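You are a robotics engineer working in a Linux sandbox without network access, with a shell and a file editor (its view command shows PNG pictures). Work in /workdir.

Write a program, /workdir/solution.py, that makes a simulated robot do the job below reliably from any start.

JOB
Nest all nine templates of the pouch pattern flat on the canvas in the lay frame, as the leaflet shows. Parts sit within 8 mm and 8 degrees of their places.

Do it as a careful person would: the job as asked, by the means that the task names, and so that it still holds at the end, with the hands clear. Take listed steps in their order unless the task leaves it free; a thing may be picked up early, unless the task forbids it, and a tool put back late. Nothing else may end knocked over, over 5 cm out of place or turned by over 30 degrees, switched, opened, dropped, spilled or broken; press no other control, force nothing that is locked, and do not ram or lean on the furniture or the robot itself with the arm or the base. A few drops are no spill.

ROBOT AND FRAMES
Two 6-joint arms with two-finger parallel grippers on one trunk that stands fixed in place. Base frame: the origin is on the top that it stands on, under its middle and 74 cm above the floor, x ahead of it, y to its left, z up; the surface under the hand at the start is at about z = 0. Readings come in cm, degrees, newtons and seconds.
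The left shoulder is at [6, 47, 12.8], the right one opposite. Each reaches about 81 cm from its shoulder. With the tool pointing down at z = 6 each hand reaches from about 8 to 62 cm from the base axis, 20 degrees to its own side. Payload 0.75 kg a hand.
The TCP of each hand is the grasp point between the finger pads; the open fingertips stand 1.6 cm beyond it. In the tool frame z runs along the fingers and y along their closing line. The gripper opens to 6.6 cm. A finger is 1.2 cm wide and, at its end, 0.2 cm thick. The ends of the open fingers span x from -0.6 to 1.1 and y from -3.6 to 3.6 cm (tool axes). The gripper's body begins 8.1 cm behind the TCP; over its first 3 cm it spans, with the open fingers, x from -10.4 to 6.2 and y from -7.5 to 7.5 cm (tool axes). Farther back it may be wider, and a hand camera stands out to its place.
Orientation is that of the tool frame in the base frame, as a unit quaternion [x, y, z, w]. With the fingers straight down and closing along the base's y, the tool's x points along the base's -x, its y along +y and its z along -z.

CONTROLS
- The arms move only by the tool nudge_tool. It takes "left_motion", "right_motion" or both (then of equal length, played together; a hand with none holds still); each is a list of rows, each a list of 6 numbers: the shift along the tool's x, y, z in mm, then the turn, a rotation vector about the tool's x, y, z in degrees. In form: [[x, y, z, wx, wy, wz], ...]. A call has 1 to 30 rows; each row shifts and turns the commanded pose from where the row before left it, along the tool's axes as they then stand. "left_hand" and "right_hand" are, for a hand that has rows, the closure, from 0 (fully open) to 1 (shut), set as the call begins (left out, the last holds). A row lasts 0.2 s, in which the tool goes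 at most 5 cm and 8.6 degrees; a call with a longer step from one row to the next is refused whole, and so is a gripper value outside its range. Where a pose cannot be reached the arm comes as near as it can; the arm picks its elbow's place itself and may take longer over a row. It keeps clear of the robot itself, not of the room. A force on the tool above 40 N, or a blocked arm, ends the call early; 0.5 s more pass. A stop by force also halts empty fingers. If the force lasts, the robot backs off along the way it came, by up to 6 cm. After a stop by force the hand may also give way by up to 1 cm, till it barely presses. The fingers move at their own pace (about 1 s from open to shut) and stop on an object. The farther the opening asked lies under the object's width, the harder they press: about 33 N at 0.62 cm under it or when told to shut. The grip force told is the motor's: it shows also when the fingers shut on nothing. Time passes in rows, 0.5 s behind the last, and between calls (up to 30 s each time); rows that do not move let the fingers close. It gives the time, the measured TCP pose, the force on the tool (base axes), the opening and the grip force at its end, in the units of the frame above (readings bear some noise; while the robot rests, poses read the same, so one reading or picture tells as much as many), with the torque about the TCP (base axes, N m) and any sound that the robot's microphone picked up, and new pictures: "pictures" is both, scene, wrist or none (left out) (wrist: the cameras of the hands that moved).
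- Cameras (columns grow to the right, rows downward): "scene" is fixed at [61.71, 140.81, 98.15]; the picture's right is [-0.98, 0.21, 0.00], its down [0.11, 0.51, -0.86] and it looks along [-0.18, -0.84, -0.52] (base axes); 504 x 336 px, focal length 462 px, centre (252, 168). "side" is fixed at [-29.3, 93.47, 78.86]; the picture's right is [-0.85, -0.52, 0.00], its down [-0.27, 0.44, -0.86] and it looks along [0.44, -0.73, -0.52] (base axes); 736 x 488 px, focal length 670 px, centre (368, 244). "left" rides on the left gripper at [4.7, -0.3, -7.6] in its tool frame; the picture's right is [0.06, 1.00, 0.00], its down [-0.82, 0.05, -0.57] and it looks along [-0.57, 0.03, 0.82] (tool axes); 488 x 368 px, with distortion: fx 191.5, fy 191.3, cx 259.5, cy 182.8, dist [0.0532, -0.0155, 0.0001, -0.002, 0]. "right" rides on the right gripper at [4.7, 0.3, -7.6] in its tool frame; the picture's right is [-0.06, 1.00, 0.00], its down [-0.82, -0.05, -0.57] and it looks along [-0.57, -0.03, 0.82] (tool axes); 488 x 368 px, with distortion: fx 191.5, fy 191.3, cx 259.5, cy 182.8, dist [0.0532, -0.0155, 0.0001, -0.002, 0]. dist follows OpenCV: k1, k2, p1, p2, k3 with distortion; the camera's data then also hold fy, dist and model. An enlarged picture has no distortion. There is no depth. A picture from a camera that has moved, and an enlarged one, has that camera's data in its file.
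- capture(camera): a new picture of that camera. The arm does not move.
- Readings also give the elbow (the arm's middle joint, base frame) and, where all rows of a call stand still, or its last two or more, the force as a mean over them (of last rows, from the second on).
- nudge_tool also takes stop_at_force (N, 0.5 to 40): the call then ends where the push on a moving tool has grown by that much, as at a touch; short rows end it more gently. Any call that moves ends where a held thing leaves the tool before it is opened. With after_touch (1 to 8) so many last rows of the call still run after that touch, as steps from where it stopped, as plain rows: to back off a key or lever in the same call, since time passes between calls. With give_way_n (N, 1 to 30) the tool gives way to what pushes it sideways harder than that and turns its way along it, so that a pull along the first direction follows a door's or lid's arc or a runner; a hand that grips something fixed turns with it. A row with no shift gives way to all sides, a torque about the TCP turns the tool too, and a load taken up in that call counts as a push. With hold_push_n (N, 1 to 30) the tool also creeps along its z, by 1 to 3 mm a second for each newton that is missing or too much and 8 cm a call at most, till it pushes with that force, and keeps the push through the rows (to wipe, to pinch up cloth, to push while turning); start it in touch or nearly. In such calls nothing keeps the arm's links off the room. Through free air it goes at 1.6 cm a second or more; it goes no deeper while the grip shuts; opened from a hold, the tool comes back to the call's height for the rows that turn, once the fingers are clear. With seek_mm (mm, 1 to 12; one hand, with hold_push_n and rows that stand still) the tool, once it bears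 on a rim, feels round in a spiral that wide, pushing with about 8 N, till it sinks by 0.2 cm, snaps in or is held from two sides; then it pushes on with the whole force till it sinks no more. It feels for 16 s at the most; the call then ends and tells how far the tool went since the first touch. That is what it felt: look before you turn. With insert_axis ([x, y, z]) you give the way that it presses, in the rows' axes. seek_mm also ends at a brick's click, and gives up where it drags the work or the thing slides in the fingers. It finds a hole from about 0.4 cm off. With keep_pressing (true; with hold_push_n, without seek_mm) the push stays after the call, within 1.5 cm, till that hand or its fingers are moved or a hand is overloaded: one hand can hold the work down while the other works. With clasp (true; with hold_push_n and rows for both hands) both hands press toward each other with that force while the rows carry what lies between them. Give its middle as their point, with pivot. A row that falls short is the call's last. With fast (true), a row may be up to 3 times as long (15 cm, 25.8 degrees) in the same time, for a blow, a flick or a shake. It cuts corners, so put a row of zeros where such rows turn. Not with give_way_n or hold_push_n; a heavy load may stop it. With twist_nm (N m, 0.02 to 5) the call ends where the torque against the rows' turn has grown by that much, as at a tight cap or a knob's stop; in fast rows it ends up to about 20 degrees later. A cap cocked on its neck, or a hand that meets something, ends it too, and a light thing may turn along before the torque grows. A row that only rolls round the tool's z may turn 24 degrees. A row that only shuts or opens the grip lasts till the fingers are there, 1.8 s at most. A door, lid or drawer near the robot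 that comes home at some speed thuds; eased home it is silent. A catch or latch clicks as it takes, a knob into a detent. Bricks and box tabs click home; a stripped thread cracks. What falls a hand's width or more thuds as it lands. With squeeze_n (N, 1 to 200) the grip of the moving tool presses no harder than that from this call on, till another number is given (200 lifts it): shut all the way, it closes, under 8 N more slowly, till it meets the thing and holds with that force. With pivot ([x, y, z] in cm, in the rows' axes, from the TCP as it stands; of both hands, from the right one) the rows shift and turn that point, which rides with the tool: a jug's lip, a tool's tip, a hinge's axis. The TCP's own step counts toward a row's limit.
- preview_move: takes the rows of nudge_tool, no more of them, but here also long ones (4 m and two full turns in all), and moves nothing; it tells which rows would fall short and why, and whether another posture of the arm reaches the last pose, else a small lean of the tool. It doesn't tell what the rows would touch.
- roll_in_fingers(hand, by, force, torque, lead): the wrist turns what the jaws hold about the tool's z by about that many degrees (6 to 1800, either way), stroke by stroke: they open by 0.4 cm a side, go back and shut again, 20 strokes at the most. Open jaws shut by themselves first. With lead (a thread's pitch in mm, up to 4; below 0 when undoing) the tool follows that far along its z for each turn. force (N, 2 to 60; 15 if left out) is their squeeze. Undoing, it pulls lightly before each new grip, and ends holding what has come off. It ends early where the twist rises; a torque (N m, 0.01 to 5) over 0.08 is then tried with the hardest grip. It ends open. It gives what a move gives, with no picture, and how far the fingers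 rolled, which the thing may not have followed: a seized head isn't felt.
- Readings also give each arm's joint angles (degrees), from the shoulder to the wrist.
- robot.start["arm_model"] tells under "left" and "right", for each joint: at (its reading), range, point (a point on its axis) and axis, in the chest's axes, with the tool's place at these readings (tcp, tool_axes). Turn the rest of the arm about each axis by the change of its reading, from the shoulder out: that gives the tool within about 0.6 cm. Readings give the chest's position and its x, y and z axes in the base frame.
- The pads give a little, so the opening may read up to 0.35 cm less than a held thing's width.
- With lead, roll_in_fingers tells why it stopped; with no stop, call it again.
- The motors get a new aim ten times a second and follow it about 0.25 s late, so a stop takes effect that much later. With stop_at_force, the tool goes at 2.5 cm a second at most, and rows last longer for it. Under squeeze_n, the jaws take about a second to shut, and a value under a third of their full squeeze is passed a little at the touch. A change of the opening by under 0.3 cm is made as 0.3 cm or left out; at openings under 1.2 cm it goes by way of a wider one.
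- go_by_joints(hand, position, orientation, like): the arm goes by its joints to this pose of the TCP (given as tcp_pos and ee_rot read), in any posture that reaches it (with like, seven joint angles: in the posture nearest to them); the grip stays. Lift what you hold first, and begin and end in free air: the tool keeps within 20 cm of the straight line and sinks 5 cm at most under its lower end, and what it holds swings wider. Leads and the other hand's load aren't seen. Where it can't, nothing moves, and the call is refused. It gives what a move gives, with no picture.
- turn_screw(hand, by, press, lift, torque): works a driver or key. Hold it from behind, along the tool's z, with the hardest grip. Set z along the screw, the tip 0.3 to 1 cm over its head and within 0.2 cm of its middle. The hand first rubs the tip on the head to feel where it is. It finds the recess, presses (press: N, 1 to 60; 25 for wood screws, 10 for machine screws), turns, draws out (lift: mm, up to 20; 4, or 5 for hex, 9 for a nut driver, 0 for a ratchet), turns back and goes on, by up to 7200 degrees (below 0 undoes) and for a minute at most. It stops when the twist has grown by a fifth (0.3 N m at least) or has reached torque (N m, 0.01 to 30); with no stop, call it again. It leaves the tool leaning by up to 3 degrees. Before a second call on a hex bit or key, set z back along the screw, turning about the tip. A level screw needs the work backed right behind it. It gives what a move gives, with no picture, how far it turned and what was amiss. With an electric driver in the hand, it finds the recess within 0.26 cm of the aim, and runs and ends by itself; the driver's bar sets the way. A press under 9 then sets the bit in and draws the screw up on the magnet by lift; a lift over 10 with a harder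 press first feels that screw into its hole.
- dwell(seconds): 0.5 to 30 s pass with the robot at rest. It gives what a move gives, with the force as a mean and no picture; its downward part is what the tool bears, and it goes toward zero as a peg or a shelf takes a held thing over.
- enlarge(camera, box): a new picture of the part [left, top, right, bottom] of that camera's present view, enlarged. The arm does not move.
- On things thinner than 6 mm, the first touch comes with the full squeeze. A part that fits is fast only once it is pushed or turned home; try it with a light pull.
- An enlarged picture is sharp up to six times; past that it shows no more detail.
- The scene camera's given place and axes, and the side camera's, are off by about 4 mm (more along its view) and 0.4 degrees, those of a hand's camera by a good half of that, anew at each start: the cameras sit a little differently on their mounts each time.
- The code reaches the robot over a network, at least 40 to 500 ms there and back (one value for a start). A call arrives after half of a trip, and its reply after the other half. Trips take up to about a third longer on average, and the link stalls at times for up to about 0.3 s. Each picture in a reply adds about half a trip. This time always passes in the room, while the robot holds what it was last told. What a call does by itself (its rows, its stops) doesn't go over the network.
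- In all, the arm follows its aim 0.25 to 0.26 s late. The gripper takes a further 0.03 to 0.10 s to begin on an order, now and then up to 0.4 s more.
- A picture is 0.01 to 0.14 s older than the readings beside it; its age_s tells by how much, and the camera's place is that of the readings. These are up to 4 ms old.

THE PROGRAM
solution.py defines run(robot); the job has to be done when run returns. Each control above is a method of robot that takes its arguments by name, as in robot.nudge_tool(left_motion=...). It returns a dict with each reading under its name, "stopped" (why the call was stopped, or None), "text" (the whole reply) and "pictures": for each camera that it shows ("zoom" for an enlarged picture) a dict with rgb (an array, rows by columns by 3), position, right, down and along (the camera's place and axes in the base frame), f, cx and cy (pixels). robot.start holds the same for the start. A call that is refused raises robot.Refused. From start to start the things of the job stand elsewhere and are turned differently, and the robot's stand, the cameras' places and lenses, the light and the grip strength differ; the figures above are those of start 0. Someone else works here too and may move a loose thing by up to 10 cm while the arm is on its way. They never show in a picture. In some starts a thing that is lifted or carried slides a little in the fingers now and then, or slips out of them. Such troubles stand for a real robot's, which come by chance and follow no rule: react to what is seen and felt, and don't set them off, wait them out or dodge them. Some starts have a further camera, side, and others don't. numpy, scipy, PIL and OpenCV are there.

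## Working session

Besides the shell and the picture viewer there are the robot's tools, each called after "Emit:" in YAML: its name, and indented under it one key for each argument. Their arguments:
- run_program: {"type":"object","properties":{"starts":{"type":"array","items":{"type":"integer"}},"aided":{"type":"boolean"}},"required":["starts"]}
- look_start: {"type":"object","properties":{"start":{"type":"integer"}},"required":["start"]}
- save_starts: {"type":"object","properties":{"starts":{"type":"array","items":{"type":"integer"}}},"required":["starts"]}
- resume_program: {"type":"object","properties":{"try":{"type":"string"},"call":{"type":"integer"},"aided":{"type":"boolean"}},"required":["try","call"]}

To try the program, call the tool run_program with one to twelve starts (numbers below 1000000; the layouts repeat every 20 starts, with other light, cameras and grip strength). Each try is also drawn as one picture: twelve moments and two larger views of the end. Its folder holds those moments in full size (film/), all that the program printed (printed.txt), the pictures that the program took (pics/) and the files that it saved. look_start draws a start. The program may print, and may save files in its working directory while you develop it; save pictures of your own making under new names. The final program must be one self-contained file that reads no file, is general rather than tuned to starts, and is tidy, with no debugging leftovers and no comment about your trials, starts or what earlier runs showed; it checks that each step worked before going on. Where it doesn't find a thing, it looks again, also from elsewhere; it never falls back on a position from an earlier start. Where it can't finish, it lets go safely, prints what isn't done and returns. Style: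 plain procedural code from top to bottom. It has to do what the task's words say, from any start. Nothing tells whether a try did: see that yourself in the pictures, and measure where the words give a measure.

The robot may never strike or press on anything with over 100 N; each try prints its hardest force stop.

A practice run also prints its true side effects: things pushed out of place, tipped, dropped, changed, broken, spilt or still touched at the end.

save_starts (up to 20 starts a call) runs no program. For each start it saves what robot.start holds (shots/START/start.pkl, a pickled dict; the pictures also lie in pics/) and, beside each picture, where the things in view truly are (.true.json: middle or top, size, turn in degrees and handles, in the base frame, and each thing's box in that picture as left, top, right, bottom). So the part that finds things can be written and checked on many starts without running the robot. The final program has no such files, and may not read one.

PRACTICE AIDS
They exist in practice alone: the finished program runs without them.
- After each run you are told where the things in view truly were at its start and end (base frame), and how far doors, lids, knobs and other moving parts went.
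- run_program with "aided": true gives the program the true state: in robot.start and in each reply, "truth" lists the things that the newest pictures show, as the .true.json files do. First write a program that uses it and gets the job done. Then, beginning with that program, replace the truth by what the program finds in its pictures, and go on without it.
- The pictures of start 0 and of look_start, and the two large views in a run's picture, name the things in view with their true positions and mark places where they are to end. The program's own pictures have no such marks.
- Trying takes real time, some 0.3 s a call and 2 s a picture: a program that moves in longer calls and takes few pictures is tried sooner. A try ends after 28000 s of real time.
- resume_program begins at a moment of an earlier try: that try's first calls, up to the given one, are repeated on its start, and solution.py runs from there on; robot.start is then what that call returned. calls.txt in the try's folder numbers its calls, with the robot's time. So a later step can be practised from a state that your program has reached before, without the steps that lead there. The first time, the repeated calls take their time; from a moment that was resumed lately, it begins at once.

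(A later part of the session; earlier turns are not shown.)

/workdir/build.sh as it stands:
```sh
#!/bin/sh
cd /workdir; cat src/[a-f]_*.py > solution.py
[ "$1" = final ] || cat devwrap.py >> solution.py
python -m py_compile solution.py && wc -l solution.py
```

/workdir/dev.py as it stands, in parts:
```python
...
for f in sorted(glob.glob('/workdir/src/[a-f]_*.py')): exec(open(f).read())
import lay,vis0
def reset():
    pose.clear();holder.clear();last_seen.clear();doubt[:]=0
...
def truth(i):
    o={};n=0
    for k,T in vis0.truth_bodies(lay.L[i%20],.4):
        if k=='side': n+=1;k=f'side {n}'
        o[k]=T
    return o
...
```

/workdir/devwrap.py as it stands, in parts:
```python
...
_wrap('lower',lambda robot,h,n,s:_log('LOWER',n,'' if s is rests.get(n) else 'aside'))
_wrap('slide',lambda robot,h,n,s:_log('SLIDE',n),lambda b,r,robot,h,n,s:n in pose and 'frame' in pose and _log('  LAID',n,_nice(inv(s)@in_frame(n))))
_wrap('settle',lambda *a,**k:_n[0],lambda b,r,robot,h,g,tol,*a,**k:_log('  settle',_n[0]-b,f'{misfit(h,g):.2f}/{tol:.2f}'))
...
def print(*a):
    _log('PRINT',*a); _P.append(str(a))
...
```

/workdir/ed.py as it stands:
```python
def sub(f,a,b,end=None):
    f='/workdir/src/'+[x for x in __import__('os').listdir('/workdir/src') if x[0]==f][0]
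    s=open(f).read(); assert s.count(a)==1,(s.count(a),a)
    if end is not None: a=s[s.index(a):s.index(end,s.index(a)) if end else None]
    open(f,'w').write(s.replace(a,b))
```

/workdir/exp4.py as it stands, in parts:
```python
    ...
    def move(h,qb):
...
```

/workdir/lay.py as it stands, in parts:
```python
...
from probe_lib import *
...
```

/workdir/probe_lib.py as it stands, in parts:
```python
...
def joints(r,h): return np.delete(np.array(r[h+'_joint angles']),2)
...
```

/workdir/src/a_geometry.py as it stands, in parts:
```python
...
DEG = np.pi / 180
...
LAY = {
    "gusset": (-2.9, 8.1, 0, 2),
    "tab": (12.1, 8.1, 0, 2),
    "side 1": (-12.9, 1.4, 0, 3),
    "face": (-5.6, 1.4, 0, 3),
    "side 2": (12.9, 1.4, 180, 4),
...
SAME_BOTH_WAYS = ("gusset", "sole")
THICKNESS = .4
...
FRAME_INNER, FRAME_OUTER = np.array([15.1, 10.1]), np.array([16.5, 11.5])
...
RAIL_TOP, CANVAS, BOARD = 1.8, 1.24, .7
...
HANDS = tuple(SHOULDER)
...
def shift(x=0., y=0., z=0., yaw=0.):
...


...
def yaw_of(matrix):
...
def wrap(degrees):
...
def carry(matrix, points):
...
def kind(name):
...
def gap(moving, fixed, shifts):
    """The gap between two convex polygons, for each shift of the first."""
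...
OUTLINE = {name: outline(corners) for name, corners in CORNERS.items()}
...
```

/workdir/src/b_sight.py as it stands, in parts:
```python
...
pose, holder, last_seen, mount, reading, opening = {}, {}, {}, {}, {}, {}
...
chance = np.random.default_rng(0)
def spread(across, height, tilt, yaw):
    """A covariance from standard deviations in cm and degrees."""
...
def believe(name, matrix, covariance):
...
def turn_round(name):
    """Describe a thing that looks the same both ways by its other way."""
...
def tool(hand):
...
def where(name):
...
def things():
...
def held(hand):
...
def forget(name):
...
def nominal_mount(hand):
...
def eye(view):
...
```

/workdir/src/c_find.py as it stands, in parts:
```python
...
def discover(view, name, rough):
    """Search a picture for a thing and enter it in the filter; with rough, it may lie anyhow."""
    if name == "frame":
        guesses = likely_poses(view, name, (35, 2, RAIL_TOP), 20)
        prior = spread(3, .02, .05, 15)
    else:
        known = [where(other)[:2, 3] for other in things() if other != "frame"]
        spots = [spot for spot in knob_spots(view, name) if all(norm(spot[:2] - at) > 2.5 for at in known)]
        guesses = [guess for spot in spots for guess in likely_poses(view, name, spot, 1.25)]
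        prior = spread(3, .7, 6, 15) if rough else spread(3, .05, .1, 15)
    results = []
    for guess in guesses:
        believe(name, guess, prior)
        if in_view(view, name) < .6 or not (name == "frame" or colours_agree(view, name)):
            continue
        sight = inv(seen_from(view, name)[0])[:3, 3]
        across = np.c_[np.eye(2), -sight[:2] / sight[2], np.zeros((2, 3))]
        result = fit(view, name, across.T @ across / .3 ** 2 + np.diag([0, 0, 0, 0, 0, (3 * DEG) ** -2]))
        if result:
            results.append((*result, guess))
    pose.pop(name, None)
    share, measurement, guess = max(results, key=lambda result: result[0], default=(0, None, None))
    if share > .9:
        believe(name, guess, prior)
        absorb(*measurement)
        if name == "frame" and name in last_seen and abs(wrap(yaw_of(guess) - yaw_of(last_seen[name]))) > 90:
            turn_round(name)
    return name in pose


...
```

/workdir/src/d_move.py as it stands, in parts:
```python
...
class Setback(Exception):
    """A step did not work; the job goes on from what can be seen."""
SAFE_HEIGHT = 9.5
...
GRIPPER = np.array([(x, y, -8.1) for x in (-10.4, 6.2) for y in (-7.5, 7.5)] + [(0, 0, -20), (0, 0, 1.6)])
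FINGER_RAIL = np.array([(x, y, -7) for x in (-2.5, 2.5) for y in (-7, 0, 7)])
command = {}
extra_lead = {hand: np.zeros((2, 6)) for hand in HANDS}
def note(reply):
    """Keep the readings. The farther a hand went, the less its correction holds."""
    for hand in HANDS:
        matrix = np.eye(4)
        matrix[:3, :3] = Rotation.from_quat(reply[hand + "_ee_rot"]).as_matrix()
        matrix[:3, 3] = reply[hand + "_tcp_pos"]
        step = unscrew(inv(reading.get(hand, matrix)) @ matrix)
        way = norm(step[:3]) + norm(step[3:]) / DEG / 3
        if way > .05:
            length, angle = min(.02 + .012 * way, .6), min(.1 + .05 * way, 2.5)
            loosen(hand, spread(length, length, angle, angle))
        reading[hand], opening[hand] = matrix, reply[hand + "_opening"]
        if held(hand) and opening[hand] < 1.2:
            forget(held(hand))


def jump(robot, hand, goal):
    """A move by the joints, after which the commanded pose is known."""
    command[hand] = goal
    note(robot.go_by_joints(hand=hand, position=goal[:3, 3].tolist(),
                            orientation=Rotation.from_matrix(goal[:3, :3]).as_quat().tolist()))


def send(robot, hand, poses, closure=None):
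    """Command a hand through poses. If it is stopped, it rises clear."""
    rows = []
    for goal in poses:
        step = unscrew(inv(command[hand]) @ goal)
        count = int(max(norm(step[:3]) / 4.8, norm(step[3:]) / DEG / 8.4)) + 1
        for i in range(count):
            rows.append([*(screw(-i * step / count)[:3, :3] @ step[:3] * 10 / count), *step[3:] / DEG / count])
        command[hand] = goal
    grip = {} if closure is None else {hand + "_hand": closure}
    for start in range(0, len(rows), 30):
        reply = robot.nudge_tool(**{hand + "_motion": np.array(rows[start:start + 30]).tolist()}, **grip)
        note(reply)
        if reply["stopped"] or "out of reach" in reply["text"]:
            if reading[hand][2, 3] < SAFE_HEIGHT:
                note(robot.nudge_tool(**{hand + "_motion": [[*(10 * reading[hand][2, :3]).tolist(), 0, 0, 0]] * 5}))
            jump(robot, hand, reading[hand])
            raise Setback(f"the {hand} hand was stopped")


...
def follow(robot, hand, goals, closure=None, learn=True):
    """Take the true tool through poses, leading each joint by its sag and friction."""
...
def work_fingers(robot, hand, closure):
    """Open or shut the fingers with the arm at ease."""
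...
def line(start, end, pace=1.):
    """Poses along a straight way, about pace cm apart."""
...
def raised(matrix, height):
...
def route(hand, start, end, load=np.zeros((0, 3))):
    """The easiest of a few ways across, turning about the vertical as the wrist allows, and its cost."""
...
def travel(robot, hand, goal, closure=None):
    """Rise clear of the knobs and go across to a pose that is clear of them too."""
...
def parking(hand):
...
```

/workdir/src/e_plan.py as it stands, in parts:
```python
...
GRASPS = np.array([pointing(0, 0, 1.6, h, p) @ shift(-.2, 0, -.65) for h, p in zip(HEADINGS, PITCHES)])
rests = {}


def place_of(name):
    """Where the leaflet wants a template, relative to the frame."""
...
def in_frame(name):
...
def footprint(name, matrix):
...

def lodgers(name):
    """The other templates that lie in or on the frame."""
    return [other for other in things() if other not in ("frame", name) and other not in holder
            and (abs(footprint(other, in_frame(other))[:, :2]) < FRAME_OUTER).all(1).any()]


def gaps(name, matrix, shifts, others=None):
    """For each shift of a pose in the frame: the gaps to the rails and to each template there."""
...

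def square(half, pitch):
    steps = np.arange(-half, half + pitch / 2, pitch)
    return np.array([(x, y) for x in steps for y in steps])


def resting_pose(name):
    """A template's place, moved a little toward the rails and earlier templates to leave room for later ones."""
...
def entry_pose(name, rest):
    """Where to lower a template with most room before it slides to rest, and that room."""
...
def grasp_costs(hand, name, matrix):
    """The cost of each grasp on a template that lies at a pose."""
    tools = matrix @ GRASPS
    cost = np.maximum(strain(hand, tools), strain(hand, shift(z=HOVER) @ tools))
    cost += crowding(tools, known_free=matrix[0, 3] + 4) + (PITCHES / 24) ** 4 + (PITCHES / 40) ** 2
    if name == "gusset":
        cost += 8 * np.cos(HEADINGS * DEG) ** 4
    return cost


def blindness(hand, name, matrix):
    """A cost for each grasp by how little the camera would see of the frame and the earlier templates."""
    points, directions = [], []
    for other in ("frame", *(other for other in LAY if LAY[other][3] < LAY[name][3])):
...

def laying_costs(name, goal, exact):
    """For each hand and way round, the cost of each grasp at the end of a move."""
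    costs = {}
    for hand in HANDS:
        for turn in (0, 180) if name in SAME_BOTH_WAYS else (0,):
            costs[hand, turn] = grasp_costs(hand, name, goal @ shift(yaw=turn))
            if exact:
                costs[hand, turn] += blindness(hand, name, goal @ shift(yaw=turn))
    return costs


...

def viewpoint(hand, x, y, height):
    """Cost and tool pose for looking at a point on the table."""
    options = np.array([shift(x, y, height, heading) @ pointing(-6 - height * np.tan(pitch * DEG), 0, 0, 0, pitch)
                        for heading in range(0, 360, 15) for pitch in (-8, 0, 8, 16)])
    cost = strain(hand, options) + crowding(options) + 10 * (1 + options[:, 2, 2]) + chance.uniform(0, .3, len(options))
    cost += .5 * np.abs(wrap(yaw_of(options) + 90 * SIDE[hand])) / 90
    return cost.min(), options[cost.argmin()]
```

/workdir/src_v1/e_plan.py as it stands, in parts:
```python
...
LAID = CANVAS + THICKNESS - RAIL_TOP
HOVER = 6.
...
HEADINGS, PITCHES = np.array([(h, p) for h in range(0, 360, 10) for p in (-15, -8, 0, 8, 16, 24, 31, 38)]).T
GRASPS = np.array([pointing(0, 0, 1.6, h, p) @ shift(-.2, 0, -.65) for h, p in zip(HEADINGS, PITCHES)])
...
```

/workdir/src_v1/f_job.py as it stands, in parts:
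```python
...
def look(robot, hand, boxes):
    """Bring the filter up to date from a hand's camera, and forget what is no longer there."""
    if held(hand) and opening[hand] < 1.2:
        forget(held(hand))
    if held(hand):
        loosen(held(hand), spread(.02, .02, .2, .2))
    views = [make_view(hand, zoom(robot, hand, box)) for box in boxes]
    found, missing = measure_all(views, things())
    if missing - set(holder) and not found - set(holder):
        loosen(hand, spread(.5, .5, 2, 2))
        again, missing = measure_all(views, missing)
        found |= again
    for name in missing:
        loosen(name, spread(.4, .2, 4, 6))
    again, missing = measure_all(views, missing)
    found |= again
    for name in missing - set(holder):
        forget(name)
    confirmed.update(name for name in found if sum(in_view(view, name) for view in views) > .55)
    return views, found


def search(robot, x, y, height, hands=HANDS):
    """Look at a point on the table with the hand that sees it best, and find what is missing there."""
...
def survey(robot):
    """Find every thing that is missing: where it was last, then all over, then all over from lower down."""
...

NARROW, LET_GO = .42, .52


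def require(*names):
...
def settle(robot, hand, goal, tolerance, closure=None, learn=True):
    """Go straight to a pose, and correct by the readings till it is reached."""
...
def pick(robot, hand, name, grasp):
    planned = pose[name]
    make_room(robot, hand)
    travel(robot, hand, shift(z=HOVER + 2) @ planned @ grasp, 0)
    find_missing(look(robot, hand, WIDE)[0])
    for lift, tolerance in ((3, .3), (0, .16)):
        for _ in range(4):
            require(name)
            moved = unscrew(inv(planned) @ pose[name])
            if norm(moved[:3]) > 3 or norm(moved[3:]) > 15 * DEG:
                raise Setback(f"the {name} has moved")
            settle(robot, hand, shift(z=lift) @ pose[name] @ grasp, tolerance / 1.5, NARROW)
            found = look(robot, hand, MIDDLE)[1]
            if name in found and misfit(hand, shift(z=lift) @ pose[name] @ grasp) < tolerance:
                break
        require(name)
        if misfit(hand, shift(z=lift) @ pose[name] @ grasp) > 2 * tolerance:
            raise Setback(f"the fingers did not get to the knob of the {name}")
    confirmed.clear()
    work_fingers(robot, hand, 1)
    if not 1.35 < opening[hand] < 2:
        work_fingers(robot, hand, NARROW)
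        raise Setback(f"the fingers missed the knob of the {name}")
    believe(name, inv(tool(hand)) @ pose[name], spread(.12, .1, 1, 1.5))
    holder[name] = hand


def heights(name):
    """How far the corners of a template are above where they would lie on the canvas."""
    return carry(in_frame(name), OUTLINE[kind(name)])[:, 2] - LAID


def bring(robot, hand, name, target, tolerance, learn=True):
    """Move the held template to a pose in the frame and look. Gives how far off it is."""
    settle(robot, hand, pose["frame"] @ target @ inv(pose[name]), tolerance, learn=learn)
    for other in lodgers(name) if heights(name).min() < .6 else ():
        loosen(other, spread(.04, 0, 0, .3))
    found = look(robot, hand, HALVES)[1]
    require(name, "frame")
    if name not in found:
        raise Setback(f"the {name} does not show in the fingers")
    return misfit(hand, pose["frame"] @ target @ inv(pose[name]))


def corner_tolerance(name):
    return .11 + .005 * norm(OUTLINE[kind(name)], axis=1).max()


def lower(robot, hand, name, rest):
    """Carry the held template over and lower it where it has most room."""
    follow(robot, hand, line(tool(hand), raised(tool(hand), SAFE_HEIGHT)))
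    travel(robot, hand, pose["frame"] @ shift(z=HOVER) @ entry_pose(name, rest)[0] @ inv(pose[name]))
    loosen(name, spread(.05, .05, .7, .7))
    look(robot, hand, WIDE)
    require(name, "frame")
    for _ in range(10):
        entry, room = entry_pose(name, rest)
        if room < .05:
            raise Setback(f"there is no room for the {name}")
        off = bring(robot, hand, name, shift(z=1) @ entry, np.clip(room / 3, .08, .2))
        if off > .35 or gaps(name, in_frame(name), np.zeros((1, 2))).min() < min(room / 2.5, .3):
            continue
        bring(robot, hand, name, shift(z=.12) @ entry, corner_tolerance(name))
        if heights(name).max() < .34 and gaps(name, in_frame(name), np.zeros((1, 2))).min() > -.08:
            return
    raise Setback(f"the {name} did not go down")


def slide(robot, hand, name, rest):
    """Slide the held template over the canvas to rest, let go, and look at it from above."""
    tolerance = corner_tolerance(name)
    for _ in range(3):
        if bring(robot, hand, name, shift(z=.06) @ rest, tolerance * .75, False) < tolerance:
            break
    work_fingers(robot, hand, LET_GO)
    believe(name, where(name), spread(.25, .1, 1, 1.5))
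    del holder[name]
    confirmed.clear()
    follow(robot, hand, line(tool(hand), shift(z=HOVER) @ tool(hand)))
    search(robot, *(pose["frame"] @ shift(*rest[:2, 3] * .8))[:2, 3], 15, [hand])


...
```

```bash
cd /workdir && cat > /tmp/e.py <<'E'
exec(open('/workdir/ed.py').read())
sub('d','''command = {}''','''command, joints = {}, {}''')
sub('d','''        if held(hand) and opening[hand] < 1.2:''','''        joints[hand] = [float(angle) for angle in reply[hand + "_joint angles"]]
        if held(hand) and opening[hand] < 1.2:''')
sub('d','def jump(robot, hand, goal):','''def jump(robot, hand, *goals):
    """Go by the joints to the first goal that is not refused; after that the commanded pose is known."""
    for goal in goals:
        try:
            note(robot.go_by_joints(hand=hand, position=goal[:3, 3].tolist(), like=joints[hand],
                                    orientation=Rotation.from_matrix(goal[:3, :3]).as_quat().tolist()))
        except robot.Refused:
            continue
        command[hand] = goal
        return
    command[hand] = reading[hand]


''','def send(')
sub('d','''            jump(robot, hand, reading[hand])
            raise Setback(f"the {hand} hand was stopped")''','''            jump(robot, hand, reading[hand], shift(z=4) @ reading[hand], parking(hand))
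            raise Setback(f"the {hand} hand was stopped: {reply['stopped'] or 'out of reach'}")''')
sub('e','''rests = {}
''','''FLAT = .3
rests, homes, failures = {}, {}, []
''')
sub('e','def lodgers(name):','''def heights(name):
    """How far the corners of a template are above where they would lie on the canvas."""
    return carry(in_frame(name), OUTLINE[kind(name)])[:, 2] - LAID


def lodgers(name=None):
    """The templates, other than this one, that lie in or on the frame."""
''','    return [other for other in things() if other not in ("frame", name)')
sub('e','def square(half, pitch):','''def clearance(name):
    return gaps(name, in_frame(name), np.zeros((1, 2))).min()


def square(half, pitch):''')
sub('e','''    if name == "gusset":
        cost += 8 * np.cos(HEADINGS * DEG) ** 4
    return cost''','''    if name == "gusset":
        cost += 8 * np.cos(HEADINGS * DEG) ** 4
    return cost


def shunning(hand, name):
    """A cost for grasps like those that have failed."""
    return sum(2.5 * np.exp(-(wrap(HEADINGS - heading) / 35) ** 2) for *key, heading in failures if key == [hand, name])''')
sub('e','def laying_costs(','''def laying_costs(name, goal, exactness):
    """For each hand and way round, the cost of each grasp at the end of a move."""
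    costs = {}
    for hand in HANDS:
        for turn in (0, 180) if name in SAME_BOTH_WAYS else (0,):
            end = goal @ shift(yaw=turn)
            costs[hand, turn] = grasp_costs(hand, name, end) + shunning(hand, name)
            if exactness:
                costs[hand, turn] += exactness * blindness(hand, name, end)
    return costs


def best_grasp(name, start, costs):
    """Cost, hand, grasp and way round for taking a template from a pose, given the costs of laying it."""
    totals = {key: cost + .5 * grasp_costs(key[0], name, start) for key, cost in costs.items()}
    hand, turn = min(totals, key=lambda key: totals[key].min())
    return totals[hand, turn].min(), hand, GRASPS[totals[hand, turn].argmin()], turn


def free_spots(name):
    """Poses on bare canvas where a template can wait to be taken anew, each with its room."""
    shifts, spots = square(12, 3), []
    for turn in range(0, 360, 30):
        for y in (0, -6.7):
            matrix = shift(0, y, LAID, turn)
            rooms = gaps(name, matrix, shifts).min(1)
            spots += [(shift(*offset) @ matrix, room) for offset, room in zip(shifts, rooms) if room > .2]
    return spots


def plan(name):
    """Cost, hand, grasp, way round and the spot on the way (if any) for laying a template."""
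    costs = laying_costs(name, pose["frame"] @ place_of(name), 1)
    best = *best_grasp(name, pose[name], costs), None
    if best[0] > 4:
        spots = free_spots(name)
        for i in chance.permutation(len(spots))[:80]:
            spot, room = pose["frame"] @ spots[i][0], spots[i][1]
            cost, *how = best_grasp(name, pose[name], laying_costs(name, spot, .08 if room > .7 else .6))
            cost += 2.5 + best_grasp(name, spot, costs)[0]
            if cost < best[0]:
                best = cost, *how, spots[i][0]
    return best


def plan_aside(name):
    """The like for taking a template out of the frame, to a free place where one lay at first."""
    options = [(np.inf, None, None, 0, None)]
    others = [footprint(other, pose[other]) for other in LAY if other != name]
    for owner, home in homes.items():
        for turn in (0,) if owner == name else (0, 90, 180, 270):
            spot = home @ shift(yaw=turn)
            if min(gap(footprint(name, spot), other, np.zeros((1, 2)))[0] for other in others) > .7:
                cost, *how = best_grasp(name, pose[name], laying_costs(name, spot, 0))
                options.append((cost + 2 * (owner != name), *how, inv(pose["frame"]) @ spot))
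    return min(options, key=lambda option: option[0])


def choose_frame_end():
    """The frame looks the same from both ends; lay the pattern the way that is easier to reach and to see."""
    totals = []
    for _ in range(2):
        turn_round("frame")
        totals.append(0)
        for name in LAY:
            costs = laying_costs(name, pose["frame"] @ place_of(name), 1)
            totals[-1] += min(best_grasp(name, pose[name], costs)[0], 4 + min(map(min, costs.values())))
    if totals[0] < totals[1]:
        turn_round("frame")


''','def viewpoint(')
sub('f','''    if held(hand) and opening[hand] < 1.2:
        forget(held(hand))
    if held(hand):''','''    if held(hand):''')
sub('f','def heights(name):','','def bring(')
sub('f','''    require(name, "frame")
    for _ in range(10):''','''    require(name, "frame")
    for _ in range(8):
        entry, room = entry_pose(name, rest)
        if room < .05:
            raise Setback(f"there is no room for the {name}")
        off = bring(robot, hand, name, shift(z=1) @ entry, np.clip(room / 3, .08, .2))
        if off > .35 or clearance(name) < min(room / 2.5, .3):
            continue
        bring(robot, hand, name, shift(z=.12) @ entry, corner_tolerance(name), False)
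        if is_down(name):
            return
    raise Setback(f"the {name} did not go down")


def is_down(name):
    """Whether a held template is too low to be on a neighbour or a rail, or well clear of them."""
    return clearance(name) > -.1 and heights(name).max() < (.6 if clearance(name) > .4 else .34)


def let_go(robot, hand, name, covariance):
    """Open the fingers over a template that lies level, and rise."""
    work_fingers(robot, hand, LET_GO)
    if opening[hand] < 2.4:
        work_fingers(robot, hand, 0)
    ...


def slide(robot, hand, name, rest):
    """Slide the held template over the canvas to rest, let go, and look at it from above."""
    tolerance = corner_tolerance(name)
    for _ in range(4):
        off = bring(robot, hand, name, shift(z=.06) @ rest, tolerance * .75, False)
        if off < tolerance or min(clearance(name), 1 - off) > .4:
            break
    if not is_down(name):
        raise Setback(f"the {name} does not lie flat")
    x, y = where(name)[:2, 3]
    laid = shift(x, y, CANVAS + THICKNESS, yaw_of(where(name)))
    work_fingers(robot, hand, LET_GO)
    del holder[name]
    believe(name, laid, spread(.25, .03, .2, 1.5))
    confirmed.clear()
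    follow(robot, hand, line(tool(hand), shift(z=HOVER) @ tool(hand)))
    search(robot, *(pose["frame"] @ shift(*rest[:2, 3] * .8))[:2, 3], 15, [hand])


def set_down(robot, hand, name, spot):
    """Put the held template on a spot where nothing else lies, and let go."""
    follow(robot, hand, line(tool(hand), raised(tool(hand), SAFE_HEIGHT)))
    require(name)
    travel(robot, hand, shift(z=HOVER) @ spot @ inv(pose[name]))
    look(robot, hand, WIDE)
    for lift in (1.5, -.15):
        require(name)
        settle(robot, hand, shift(z=lift) @ spot @ inv(pose[name]), .3, learn=lift > 0)
    work_fingers(robot, hand, LET_GO)
    forget(name)
    follow(robot, hand, line(tool(hand), shift(z=HOVER) @ tool(hand)))


# -------------------------------------------------------------------- the job

def in_place(name):
    if name not in pose or "frame" not in pose or name in holder:
        return False
    off = inv(place_of(name)) @ in_frame(name)
    turn = abs(wrap(2 * yaw_of(off)) / 2 if name in SAME_BOTH_WAYS else yaw_of(off))
    return norm(off[:2, 3]) < .6 and turn < 5 and heights(name).max() < FLAT


def nearly_home(name):
    """Whether a template lies flat so near its place that it only has to be slid there."""
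    off = inv(place_of(name)) @ in_frame(name)
    return norm(off[:2, 3]) < 1.2 and abs(yaw_of(off)) < 10 and heights(name).max() < FLAT


def intruder(name):
    """The template that takes most of the room which another should have, and how much."""
    others, rest, still = lodgers(name), resting_pose(name), np.zeros((1, 2))
    ideal = gaps(name, rest, still, {other: resting_pose(other) for other in others})[0, 2:]
    taken = np.minimum(ideal, .4) - gaps(name, rest, still)[0, 2:]
    return max(zip(taken, others), default=(0, None))[::-1]


def next_move():
    """The template to move next and the plan for it.

    Within the earliest open step, one that waits in the frame goes first, then
    one that will have to wait there. What is in its way goes before it.
    """
    due = [name for name in LAY if not in_place(name)]
    plans = {name: plan(name) for name in due if LAY[name][3] == LAY[due[0]][3]}
    name = max(plans, key=lambda name: (name in lodgers(), plans[name][4] is not None and plans[name][0]))
    tight = entry_pose(name, resting_pose(name))[1] < .17
    for other in sorted(lodgers(), key=lambda other: -heights(other).max()):
        if heights(other).max() > FLAT and (other != name or tight):
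            return other, plan_aside(other)
    other, taken = intruder(name)
    if tight and taken > .12 and not nearly_home(other):
        return other, plan_aside(other)
    if tight and taken > .12 and moves.count(other) < 4:
        return other, plan(other)
    return name, plans[name]


def lay(robot, hand, name, rest, only_slide):
    """Lay the held template in the frame; after a setback, look round and try once more."""
    try:
        if not only_slide:
            lower(robot, hand, name, rest)
        slide(robot, hand, name, rest)
    except Setback:
        if not held(hand):
            raise
        follow(robot, hand, line(tool(hand), raised(tool(hand), SAFE_HEIGHT)))
        survey(robot)
        require(name, "frame")
        lower(robot, hand, name, rest)
        slide(robot, hand, name, rest)


def move_next(robot):
    name, (cost, hand, grasp, turn, spot) = next_move()
    if cost > 150:
        raise Setback(f"the {name} is out of reach")
    if turn:
        turn_round(name)
        grasp = shift(yaw=turn) @ grasp
    only_slide = spot is None and nearly_home(name)
    failures.append((hand, name, yaw_of(grasp)))
    pick(robot, hand, name, grasp)
    moves.append(name)
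    if spot is None or (abs(spot[:2, 3]) < FRAME_INNER).all():
        lay(robot, hand, name, resting_pose(name) if spot is None else spot, only_slide)
    else:
        set_down(robot, hand, name, pose["frame"] @ spot)
    failures.pop()


def empty_hands(robot):
    """Put back what a hand still holds, where it took it."""
    for hand in HANDS:
        if held(hand):
            set_down(robot, hand, held(hand), taken_from[hand])


def run(robot):
    for hand in HANDS:
        believe(hand, np.eye(4), spread(.6, .6, 3, 3))
        mount[hand] = nominal_mount(hand)
    note(robot.start)
    for hand in HANDS:
        jump(robot, hand, parking(hand), reading[hand])
    for _ in range(45):
        try:
            empty_hands(robot)
            survey(robot)
            if len(things()) <= len(LAY):
                break
            if not moves:
                choose_frame_end()
            if not all(map(in_place, LAY)):
                move_next(robot)
            elif confirmed >= set(LAY):
                break
            else:
                search(robot, *pose[min(set(LAY) - confirmed)][:2, 3], 16)
        except Setback as setback:
            print(setback)
    for _ in range(3):
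        try:
            empty_hands(robot)
            for hand in HANDS:
                travel(robot, hand, parking(hand), 0)
            break
        except Setback as setback:
            print(setback)
    undone = [name for name in LAY if not in_place(name)]
    print("Not done: " + ", ".join(undone) if undone else "All nine templates lie in their places.")
''','')
sub('f','def let_go(robot, hand, name, covariance):','','def slide(')
sub('f','''NARROW, LET_GO = .42, .52
''','''NARROW, LET_GO = .42, .52
moves, taken_from = [], {}
''')
sub('f','''    believe(name, inv(tool(hand)) @ pose[name], spread(.12, .1, 1, 1.5))
''','''    taken_from[hand] = pose[name]
    if "frame" in pose and name not in lodgers():
        homes.setdefault(name, pose[name])
    believe(name, inv(tool(hand)) @ pose[name], spread(.12, .1, 1, 1.5))
''')
sub('f','''    follow(robot, hand, line(tool(hand), raised(tool(hand), SAFE_HEIGHT)))
    travel(robot, hand, pose["frame"] @ shift(z=HOVER)''','''    follow(robot, hand, line(tool(hand), raised(tool(hand), SAFE_HEIGHT)))
    require(name, "frame")
    travel(robot, hand, pose["frame"] @ shift(z=HOVER)''')
E
python /tmp/e.py && ./build.sh && cat > t19.py <<'E'
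exec(open('dev.py').read())
def leaf_clear(i,pts):
    L=[t for t in lay_.L[i] if t['name']=='pouch leaflet']
    if not L: return 99
    T=shift(*L[0]['centre'][:2],0,L[0]['yaw']+90); p=carry(inv(T),pts)
    return np.maximum((-9.65+.5*p[:,2]-p[:,0])*.89,abs(p[:,1])-21).min()
def one(i):
    reset(); TR=truth(i); t0=time.time(); rests.clear()
    for n,T in TR.items(): believe(n,T,spread(.05,.01,.03,.3))
    if len(TR)<10: return f'{i} incomplete truth'
    choose_frame_end(); out=[]; lc=99
    for rep in range(20):
        if all(map(in_place,LAY)): break
        n,(c,h,G,turn,spot)=next_move(); rest=resting_pose(n) if spot is None else spot
        goal=pose['frame']@rest@shift(yaw=turn); A=shift(z=HOVER)@pose[n]@G; B=shift(z=HOVER)@goal@G; ld=carry(inv(G),OUTLINE[kind(n)])
        rc,path=route(h,A,B,ld); g=np.argmin(abs(GRASPS-G).sum((1,2)))
        lc=min(lc,*[leaf_clear(i,carry(T,np.vstack([GRIPPER,ld]))) for T in path+[pose[n]@G,goal@G]])
        out.append(f"{n[:2]}{h[0].upper()}{c:.0f}p{PITCHES[g]}"+('*' if spot is not None else f'b{blindness(h,n,goal)[g]:.1f}')+(f'(r{rc:.0f})' if rc>6 else ''))
        pose[n]=pose['frame']@rest
    return ' '.join([str(i),f'{time.time()-t0:.0f}s leaf {lc:.1f}',*out])
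import multiprocessing as mp
with mp.Pool(4) as p:
    for s in p.map(one,range(20)): print(s)
E
sed -i 's/^import lay,vis0/import lay as lay_,vis0/; s/truth_bodies(lay.L/truth_bodies(lay_.L/' dev.py; nproc; OMP_NUM_THREADS=1 python t19.py
```

```text
1345 solution.py
2
0 8s leaf 4.2 guL4p-23b0.8 taR0p0b0.2 siR1p16b0.3 faL2p-15b0.4 siR0p0b0.1 boR0p-8b0.1 poL0p0b0.1 soR1p16b0.3 flL0p-8b0.1
1 7s leaf 5.4 guL1p-8b0.8 taR0p0b0.2 siR3p24b0.5 faL1p-15b0.5 siR0p0b0.1 boR0p-8b0.1 poL2p-8b1.6 soR1p16b0.3 flL0p0b0.1
2 19s leaf 2.4 guL1p-8b0.9 taR1p-15b0.3 siR3p8* siL0p0b0.1 faL1p-15b0.5 siR0p0b0.1 boR1p-15b0.1 poL0p-8b0.1 soR1p-15b0.1 flL0p0b0.1
3 7s leaf 4.6 guL1p-8b0.8 taR1p0b0.1 siR3p16b0.3 faL1p-15b0.5 siR1p16b0.2 boR3p8b0.6 poL0p-8b0.1 soR7p31b1.0 flL0p0b0.1
4 19s leaf 3.1 guL4p0* guR1p-15b0.7 taR1p8b0.2 siR1p16b0.3 faL3p-15b0.3 siR0p0b0.1 boR0p0b0.2 poL0p-8b0.1 soR1p16b0.3 flL0p-8b0.1
5 7s leaf 3.7 guL2p-15b0.8 taR0p0b0.1 siR3p16b0.3 faL1p-8b0.5 siR0p0b0.1 boR0p-8b0.2 poL0p0b0.1 soR3p24b0.6 flL0p-8b0.0
6 19s leaf 5.0 guL1p-8b0.8 taR1p-8b0.3 siR3p0* siL0p-8b0.1 faL1p-15b0.5 siR0p0b0.1 boR1p-15b0.1 poL0p-8b0.1 soR1p-8b0.1 flL0p0b0.1
7 19s leaf 5.2 guL1p-8b0.9 taR0p-8b0.2 siR3p0* siL0p-8b0.0 faL1p-15b0.5 siR0p0b0.1 boR1p8b0.4(r7) poL0p-8b0.1 soR1p-15b0.1 flL0p0b0.1
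8 31s leaf 99.0 guL6p-23b0.9 taR0p0b0.1 siR3p8* siL0p-8b0.1 faL2p-15b0.6 siR0p0b0.1 boR0p-8b0.1 poL3p0* poR0p8b0.1 soR0p0b0.1 flL0p0b0.1
9 19s leaf 3.0 guL2p-15b0.8 taR0p0b0.2 siR3p8* siL0p0b0.1 faL1p0b0.8 siR0p0b0.1 boR0p-8b0.2 poL3p-23b0.1 soR0p0b0.1 flL0p0b0.1
10 19s leaf 99.0 guL3p-23b0.8 taR1p-8b0.2 siR3p0* siL1p8b0.1 faL1p-8b0.5 siR0p0b0.1 boR1p-15b0.1 poL3p-23b0.1 soR0p-8b0.1 flL0p0b0.1
11 7s leaf 99.0 guL1p-8b0.8 taR0p0b0.1 siR1p8b0.2 faL1p-15b0.5 siR0p0b0.1 boR0p-8b0.1 poL0p-8b0.1 soR2p16b0.4 flL0p0b0.1
12 19s leaf 6.2 guL1p-8b0.8 taR1p-15b0.1 siR3p0* siL0p0b0.1 faL1p0b0.8 siR0p0b0.1 boR0p-8b0.1 poL2p-15b0.1 soR0p0b0.1 flL0p0b0.1
13 19s leaf 5.1 guL4p-23b0.8 taR0p0b0.1 siR3p0* siL0p-8b0.0 faL1p-15b0.6 siR0p0b0.1 boR0p-8b0.1 poL0p-8b0.1 soR1p-15b0.1 flL0p0b0.1
14 29s leaf 4.1 guL4p0* guR1p-8b0.8 taR0p0b0.1 faL4p0* faR1p0b1.0 siR1p16b0.3 siR0p0b0.1 boR0p-8b0.1 poL0p0b0.1 soR0p-8b0.1 flL0p-8b0.1
15 27s leaf 5.0 guL4p-23b0.8 taR0p0b0.1 faL3p0*(r10) faL1p-8b0.6 siR3p0* siL0p0b0.1 siR0p0b0.1 boR0p0b0.3 poL3p-23b0.1 soR0p0b0.2 flL0p0b0.1
16 7s leaf 2.4 guL1p-8b0.8 taR2p8b0.1 siR1p8b0.2 faL1p-15b0.5 siR1p16b0.3 boR1p-15b0.3 poL0p0b0.1 soR5p24b0.8 flL0p0b0.1
17 15s leaf 4.1 guL1p-8b0.8 taR1p-15b0.2 siR3p0* siL0p-8b0.1 faL1p-8b0.5 siR0p0b0.1 boR1p-15b0.1 poL4p8b0.3 soR1p-15b0.1 flL0p0b0.1
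18 13s leaf 6.5 guL3p-15b1.0 taR0p0b0.1 siR3p0* siL0p-8b0.1 faL1p-15b0.6 siR0p0b0.1 boR0p0b0.1 poL0p0b0.1 soR1p16b0.4 flL0p0b0.1
19 9s leaf 5.8 guL1p-8b0.8 taR0p-8b0.1 siR3p0* siL0p0b0.1 faL1p-15b0.5 siR0p0b0.1 boR0p-8b0.2 poL0p-8b0.1 soR3p24b0.6 flL0p0b0.1
```

```bash
cd /workdir && cat > /tmp/e.py <<'E'
exec(open('/workdir/ed.py').read())
sub('c','''        spots = [spot for spot''','''        known += [(pose["frame"] @ place_of(twin))[:2, 3] for twin in LAY
                  if twin != name and kind(twin) == kind(name) and twin not in pose and "frame" in pose]
        spots = [spot for spot''')
E
python /tmp/e.py; sed -i "s/_wrap('slide',/_wrap('set_down',lambda robot,h,n,s:_log('SETDOWN',n))\n_wrap('slide',/; s/r\['text'\]\[:300\].replace('\\\\n','; ')/r['stopped'],r['text'][-260:].replace('\\\\n','; ')/" devwrap.py; grep -n "STOP" devwrap.py; ./build.sh; ls runs/011_start2/pics | sed 's/^[0-9]*//' | sort | uniq -c
```

```text
20:                if r['stopped'] or 'out of reach' in r['text']: _log('STOP',r['stopped'],r['text'][-260:].replace('\n','; '))
1348 solution.py
      1 _left.json
      1 _left.png
      1 _right.json
      1 _right.png
      1 _scene.json
      1 _scene.png
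      1 _side.json
      1 _side.png
    134 _zoom.json
    134 _zoom.png
```

Emit:
run_program:
  starts: [0,1,2,5]

```text
start 0: the program ran to its end; ended at 532 s after 290 calls; force stops 0; side effects: none; picture: runs/013_start0/film.png
truly, at the start (base frame, cm): lay frame middle [33.5, -0.1, 1.0], turned -8.0 degrees; gusset template middle [35.1, 37.3, 2.1], turned -3.0 degrees; tab template middle [24.8, -35.9, 2.1], turned -1.0 degrees; side template middle [38.4, -37.1, 2.1], turned -91.0 degrees; face panel template middle [44.3, 25.8, 2.1], turned 87.0 degrees; body panel template middle [46.3, -26.7, 2.1], turned -91.0 degrees; side template middle [24.8, -25.0, 2.1], turned -1.0 degrees; flap template middle [33.4, 26.4, 2.1], turned 87.0 degrees; sole panel template middle [35.2, -26.1, 2.1], turned -91.0 degrees; pocket template middle [22.5, 30.1, 2.1], turned -60.0 degrees; pouch fittings board middle [36.5, -30.0, 0.6], turned -91.0 degrees; pouch parts board middle [34.8, 29.8, 0.6], turned -93.0 degrees; pouch leaflet middle [66.0, 7.8, 13.3], turned -93.0 degrees
truly, at the end (base frame, cm): lay frame middle [33.5, -0.1, 1.0], turned -8.0 degrees; gusset template middle [35.4, -8.7, 2.6], turned -8.0 degrees; tab template middle [20.3, -6.5, 2.6], turned 171.0 degrees; side template middle [45.7, -3.6, 2.6], turned 172.0 degrees; face panel template middle [39.0, -2.5, 2.6], turned 172.0 degrees; body panel template middle [28.2, -1.0, 2.6], turned 172.0 degrees; side template middle [20.8, 0.1, 2.6], turned -9.0 degrees; flap template middle [43.9, 5.1, 2.6], turned 172.0 degrees; sole panel template middle [32.4, 6.7, 2.6], turned -8.0 degrees; pocket template middle [23.0, 8.1, 2.6], turned 172.0 degrees;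 pouch parts board middle [34.8, 29.8, 0.6], turned -93.0 degrees; pouch fittings board middle [36.5, -30.0, 0.6], turned -91.0 degrees
All nine templates lie in their places.

start 1: the program ran to its end; ended at 575 s after 304 calls; force stops 0; side effects: none; picture: runs/013_start1/film.png
truly, at the start (base frame, cm): lay frame middle [28.2, 4.4, 1.0], turned -169.0 degrees; gusset template middle [33.5, 50.2, 2.1], turned -8.0 degrees; tab template middle [24.7, -34.8, 2.1], turned 1.0 degrees; side template middle [38.4, -35.4, 2.1], turned -89.0 degrees; face panel template middle [41.6, 38.0, 2.1], turned 82.0 degrees; body panel template middle [45.8, -24.6, 2.1], turned -89.0 degrees; side template middle [24.9, -26.3, 2.1], turned 171.0 degrees; flap template middle [30.8, 39.5, 2.1], turned 82.0 degrees; sole panel template middle [34.7, -24.6, 2.1], turned -89.0 degrees; pocket template middle [20.7, 44.1, 2.1], turned -25.0 degrees; pouch fittings board middle [36.2, -28.3, 0.6], turned -89.0 degrees; pouch leaflet middle [62.2, 7.1, 13.3], turned -91.0 degrees; pouch parts board middle [32.4, 42.8, 0.6], turned -98.0 degrees
truly, at the end (base frame, cm): lay frame middle [28.2, 4.4, 1.0], turned -169.0 degrees; gusset template middle [32.7, -3.1, 2.6], turned 12.0 degrees; tab template middle [17.9, -6.1, 2.6], turned -168.0 degrees; side template middle [40.9, 5.3, 2.6], turned -168.0 degrees; face panel template middle [34.2, 4.0, 2.6], turned -168.0 degrees; body panel template middle [23.5, 1.8, 2.6], turned -169.0 degrees; side template middle [16.1, 0.3, 2.6], turned 12.0 degrees; flap template middle [36.1, 12.8, 2.6], turned -169.0 degrees; sole panel template middle [24.7, 10.6, 2.6], turned -169.0 degrees; pocket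 template middle [15.4, 8.6, 2.6], turned -169.0 degrees; pouch parts board middle [32.4, 42.8, 0.6], turned -98.0 degrees; pouch fittings board middle [36.2, -28.3, 0.6], turned -89.0 degrees
All nine templates lie in their places.

start 2: the program ran to its end; ended at 717 s after 395 calls; force stops 0; side effects: pouch side b is still touched; picture: runs/013_start2/film.png
truly, at the start (base frame, cm): lay frame middle [38.0, 7.7, 1.0], turned -91.0 degrees; gusset template middle [39.3, 49.9, 2.1], turned 1.0 degrees; tab template middle [23.7, -32.4, 2.1], turned -145.0 degrees; side template middle [35.3, -32.1, 2.1], turned -85.0 degrees; face panel template middle [49.1, 39.1, 2.1], turned 91.0 degrees; body panel template middle [42.1, -21.0, 2.1], turned -85.0 degrees; side template middle [21.4, -21.4, 2.1], turned 1.0 degrees; flap template middle [38.2, 38.9, 2.1], turned 91.0 degrees; sole panel template middle [31.0, -21.5, 2.1], turned -85.0 degrees; pocket template middle [27.9, 41.8, 2.1], turned 174.0 degrees; pouch fittings board middle [32.7, -25.2, 0.6], turned -85.0 degrees; pouch leaflet middle [61.3, 4.3, 13.3], turned -90.0 degrees; pouch parts board middle [39.4, 42.4, 0.6], turned -89.0 degrees
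truly, at the end (base frame, cm): lay frame middle [38.0, 7.7, 1.0], turned -91.0 degrees; gusset template middle [46.4, 10.7, 2.6], turned -91.0 degrees; tab template middle [20.4, -32.5, 2.1], turned -144.0 degrees; side template middle [37.2, -31.8, 2.1], turned -84.0 degrees; face panel template middle [47.3, 44.6, 2.1], turned 95.0 degrees; body panel template middle [42.1, -21.0, 2.1], turned -85.0 degrees; side template middle [39.9, 20.4, 2.6], turned -91.0 degrees; flap template middle [38.2, 38.9, 2.1], turned 91.0 degrees; sole panel template middle [31.0, -21.5, 2.1], turned -85.0 degrees; pocket template middle [27.9, 41.8, 2.1], turned 174.0 degrees; pouch parts board middle [39.4, 42.4, 0.6], turned -89.0 degrees; pouch leaflet middle [61.3, 4.3, 13.3], turned -90.0 degrees; pouch fittings board middle [32.7, -25.2, 0.6], turned -85.0 degrees
the frame is not where it was
the face is not where it was
r=f(*a,**k)
  File "solution.py", line 1100, in bring
    settle(robot, hand, pose["frame"] @ target @ inv(pose[name]), tolerance, learn=learn)
                        ~~~~^^^^^^^^^
KeyError: 'frame'

start 5: the program ran to its end; ended at 1583 s after 954 calls; force stops 0; side effects: none; picture: runs/013_start5/film.png
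truly, at the start (base frame, cm): lay frame middle [34.3, 3.2, 1.0], turned 170.0 degrees; gusset template middle [33.2, 41.0, 2.1], turned 12.0 degrees; tab template middle [26.1, -40.2, 2.1], turned 16.0 degrees; side template middle [39.4, -37.4, 2.1], turned -74.0 degrees; face panel template middle [44.9, 32.2, 2.1], turned 102.0 degrees; body panel template middle [43.9, -25.1, 2.1], turned -74.0 degrees; side template middle [22.9, -29.8, 2.1], turned 16.0 degrees; flap template middle [34.2, 30.0, 2.1], turned 102.0 degrees; sole panel template middle [33.2, -27.8, 2.1], turned -74.0 degrees; pocket template middle [24.6, 28.1, 2.1], turned 12.0 degrees; pouch fittings board middle [35.6, -31.1, 0.6], turned -74.0 degrees; pouch parts board middle [34.7, 33.7, 0.6], turned -78.0 degrees; pouch leaflet middle [66.5, -3.6, 13.3], turned -93.0 degrees
truly, at the end (base frame, cm): lay frame middle [34.5, 2.9, 1.0], turned 171.0 degrees; gusset template middle [36.1, -5.7, 2.6], turned -10.0 degrees; tab template middle [21.3, -3.3, 2.6], turned 171.0 degrees; side template middle [46.8, -0.7, 2.6], turned 171.0 degrees; face panel template middle [39.9, 0.2, 2.6], turned 171.0 degrees; body panel template middle [29.1, 2.2, 2.6], turned 171.0 degrees; side template middle [21.7, 3.3, 2.6], turned -10.0 degrees; flap template middle [45.0, 8.0, 2.6], turned 171.0 degrees; sole panel template middle [33.5, 9.7, 2.6], turned -9.0 degrees; pocket template middle [24.2, 11.3, 2.6], turned 171.0 degrees; pouch parts board middle [34.7, 33.7, 0.6], turned -78.0 degrees; pouch fittings board middle [35.6, -31.1, 0.6], turned -74.0 degrees
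the gusset does not lie flat
the gusset does not lie flat
there is no room for the tab
the face does not lie flat
All nine templates lie in their places.
```

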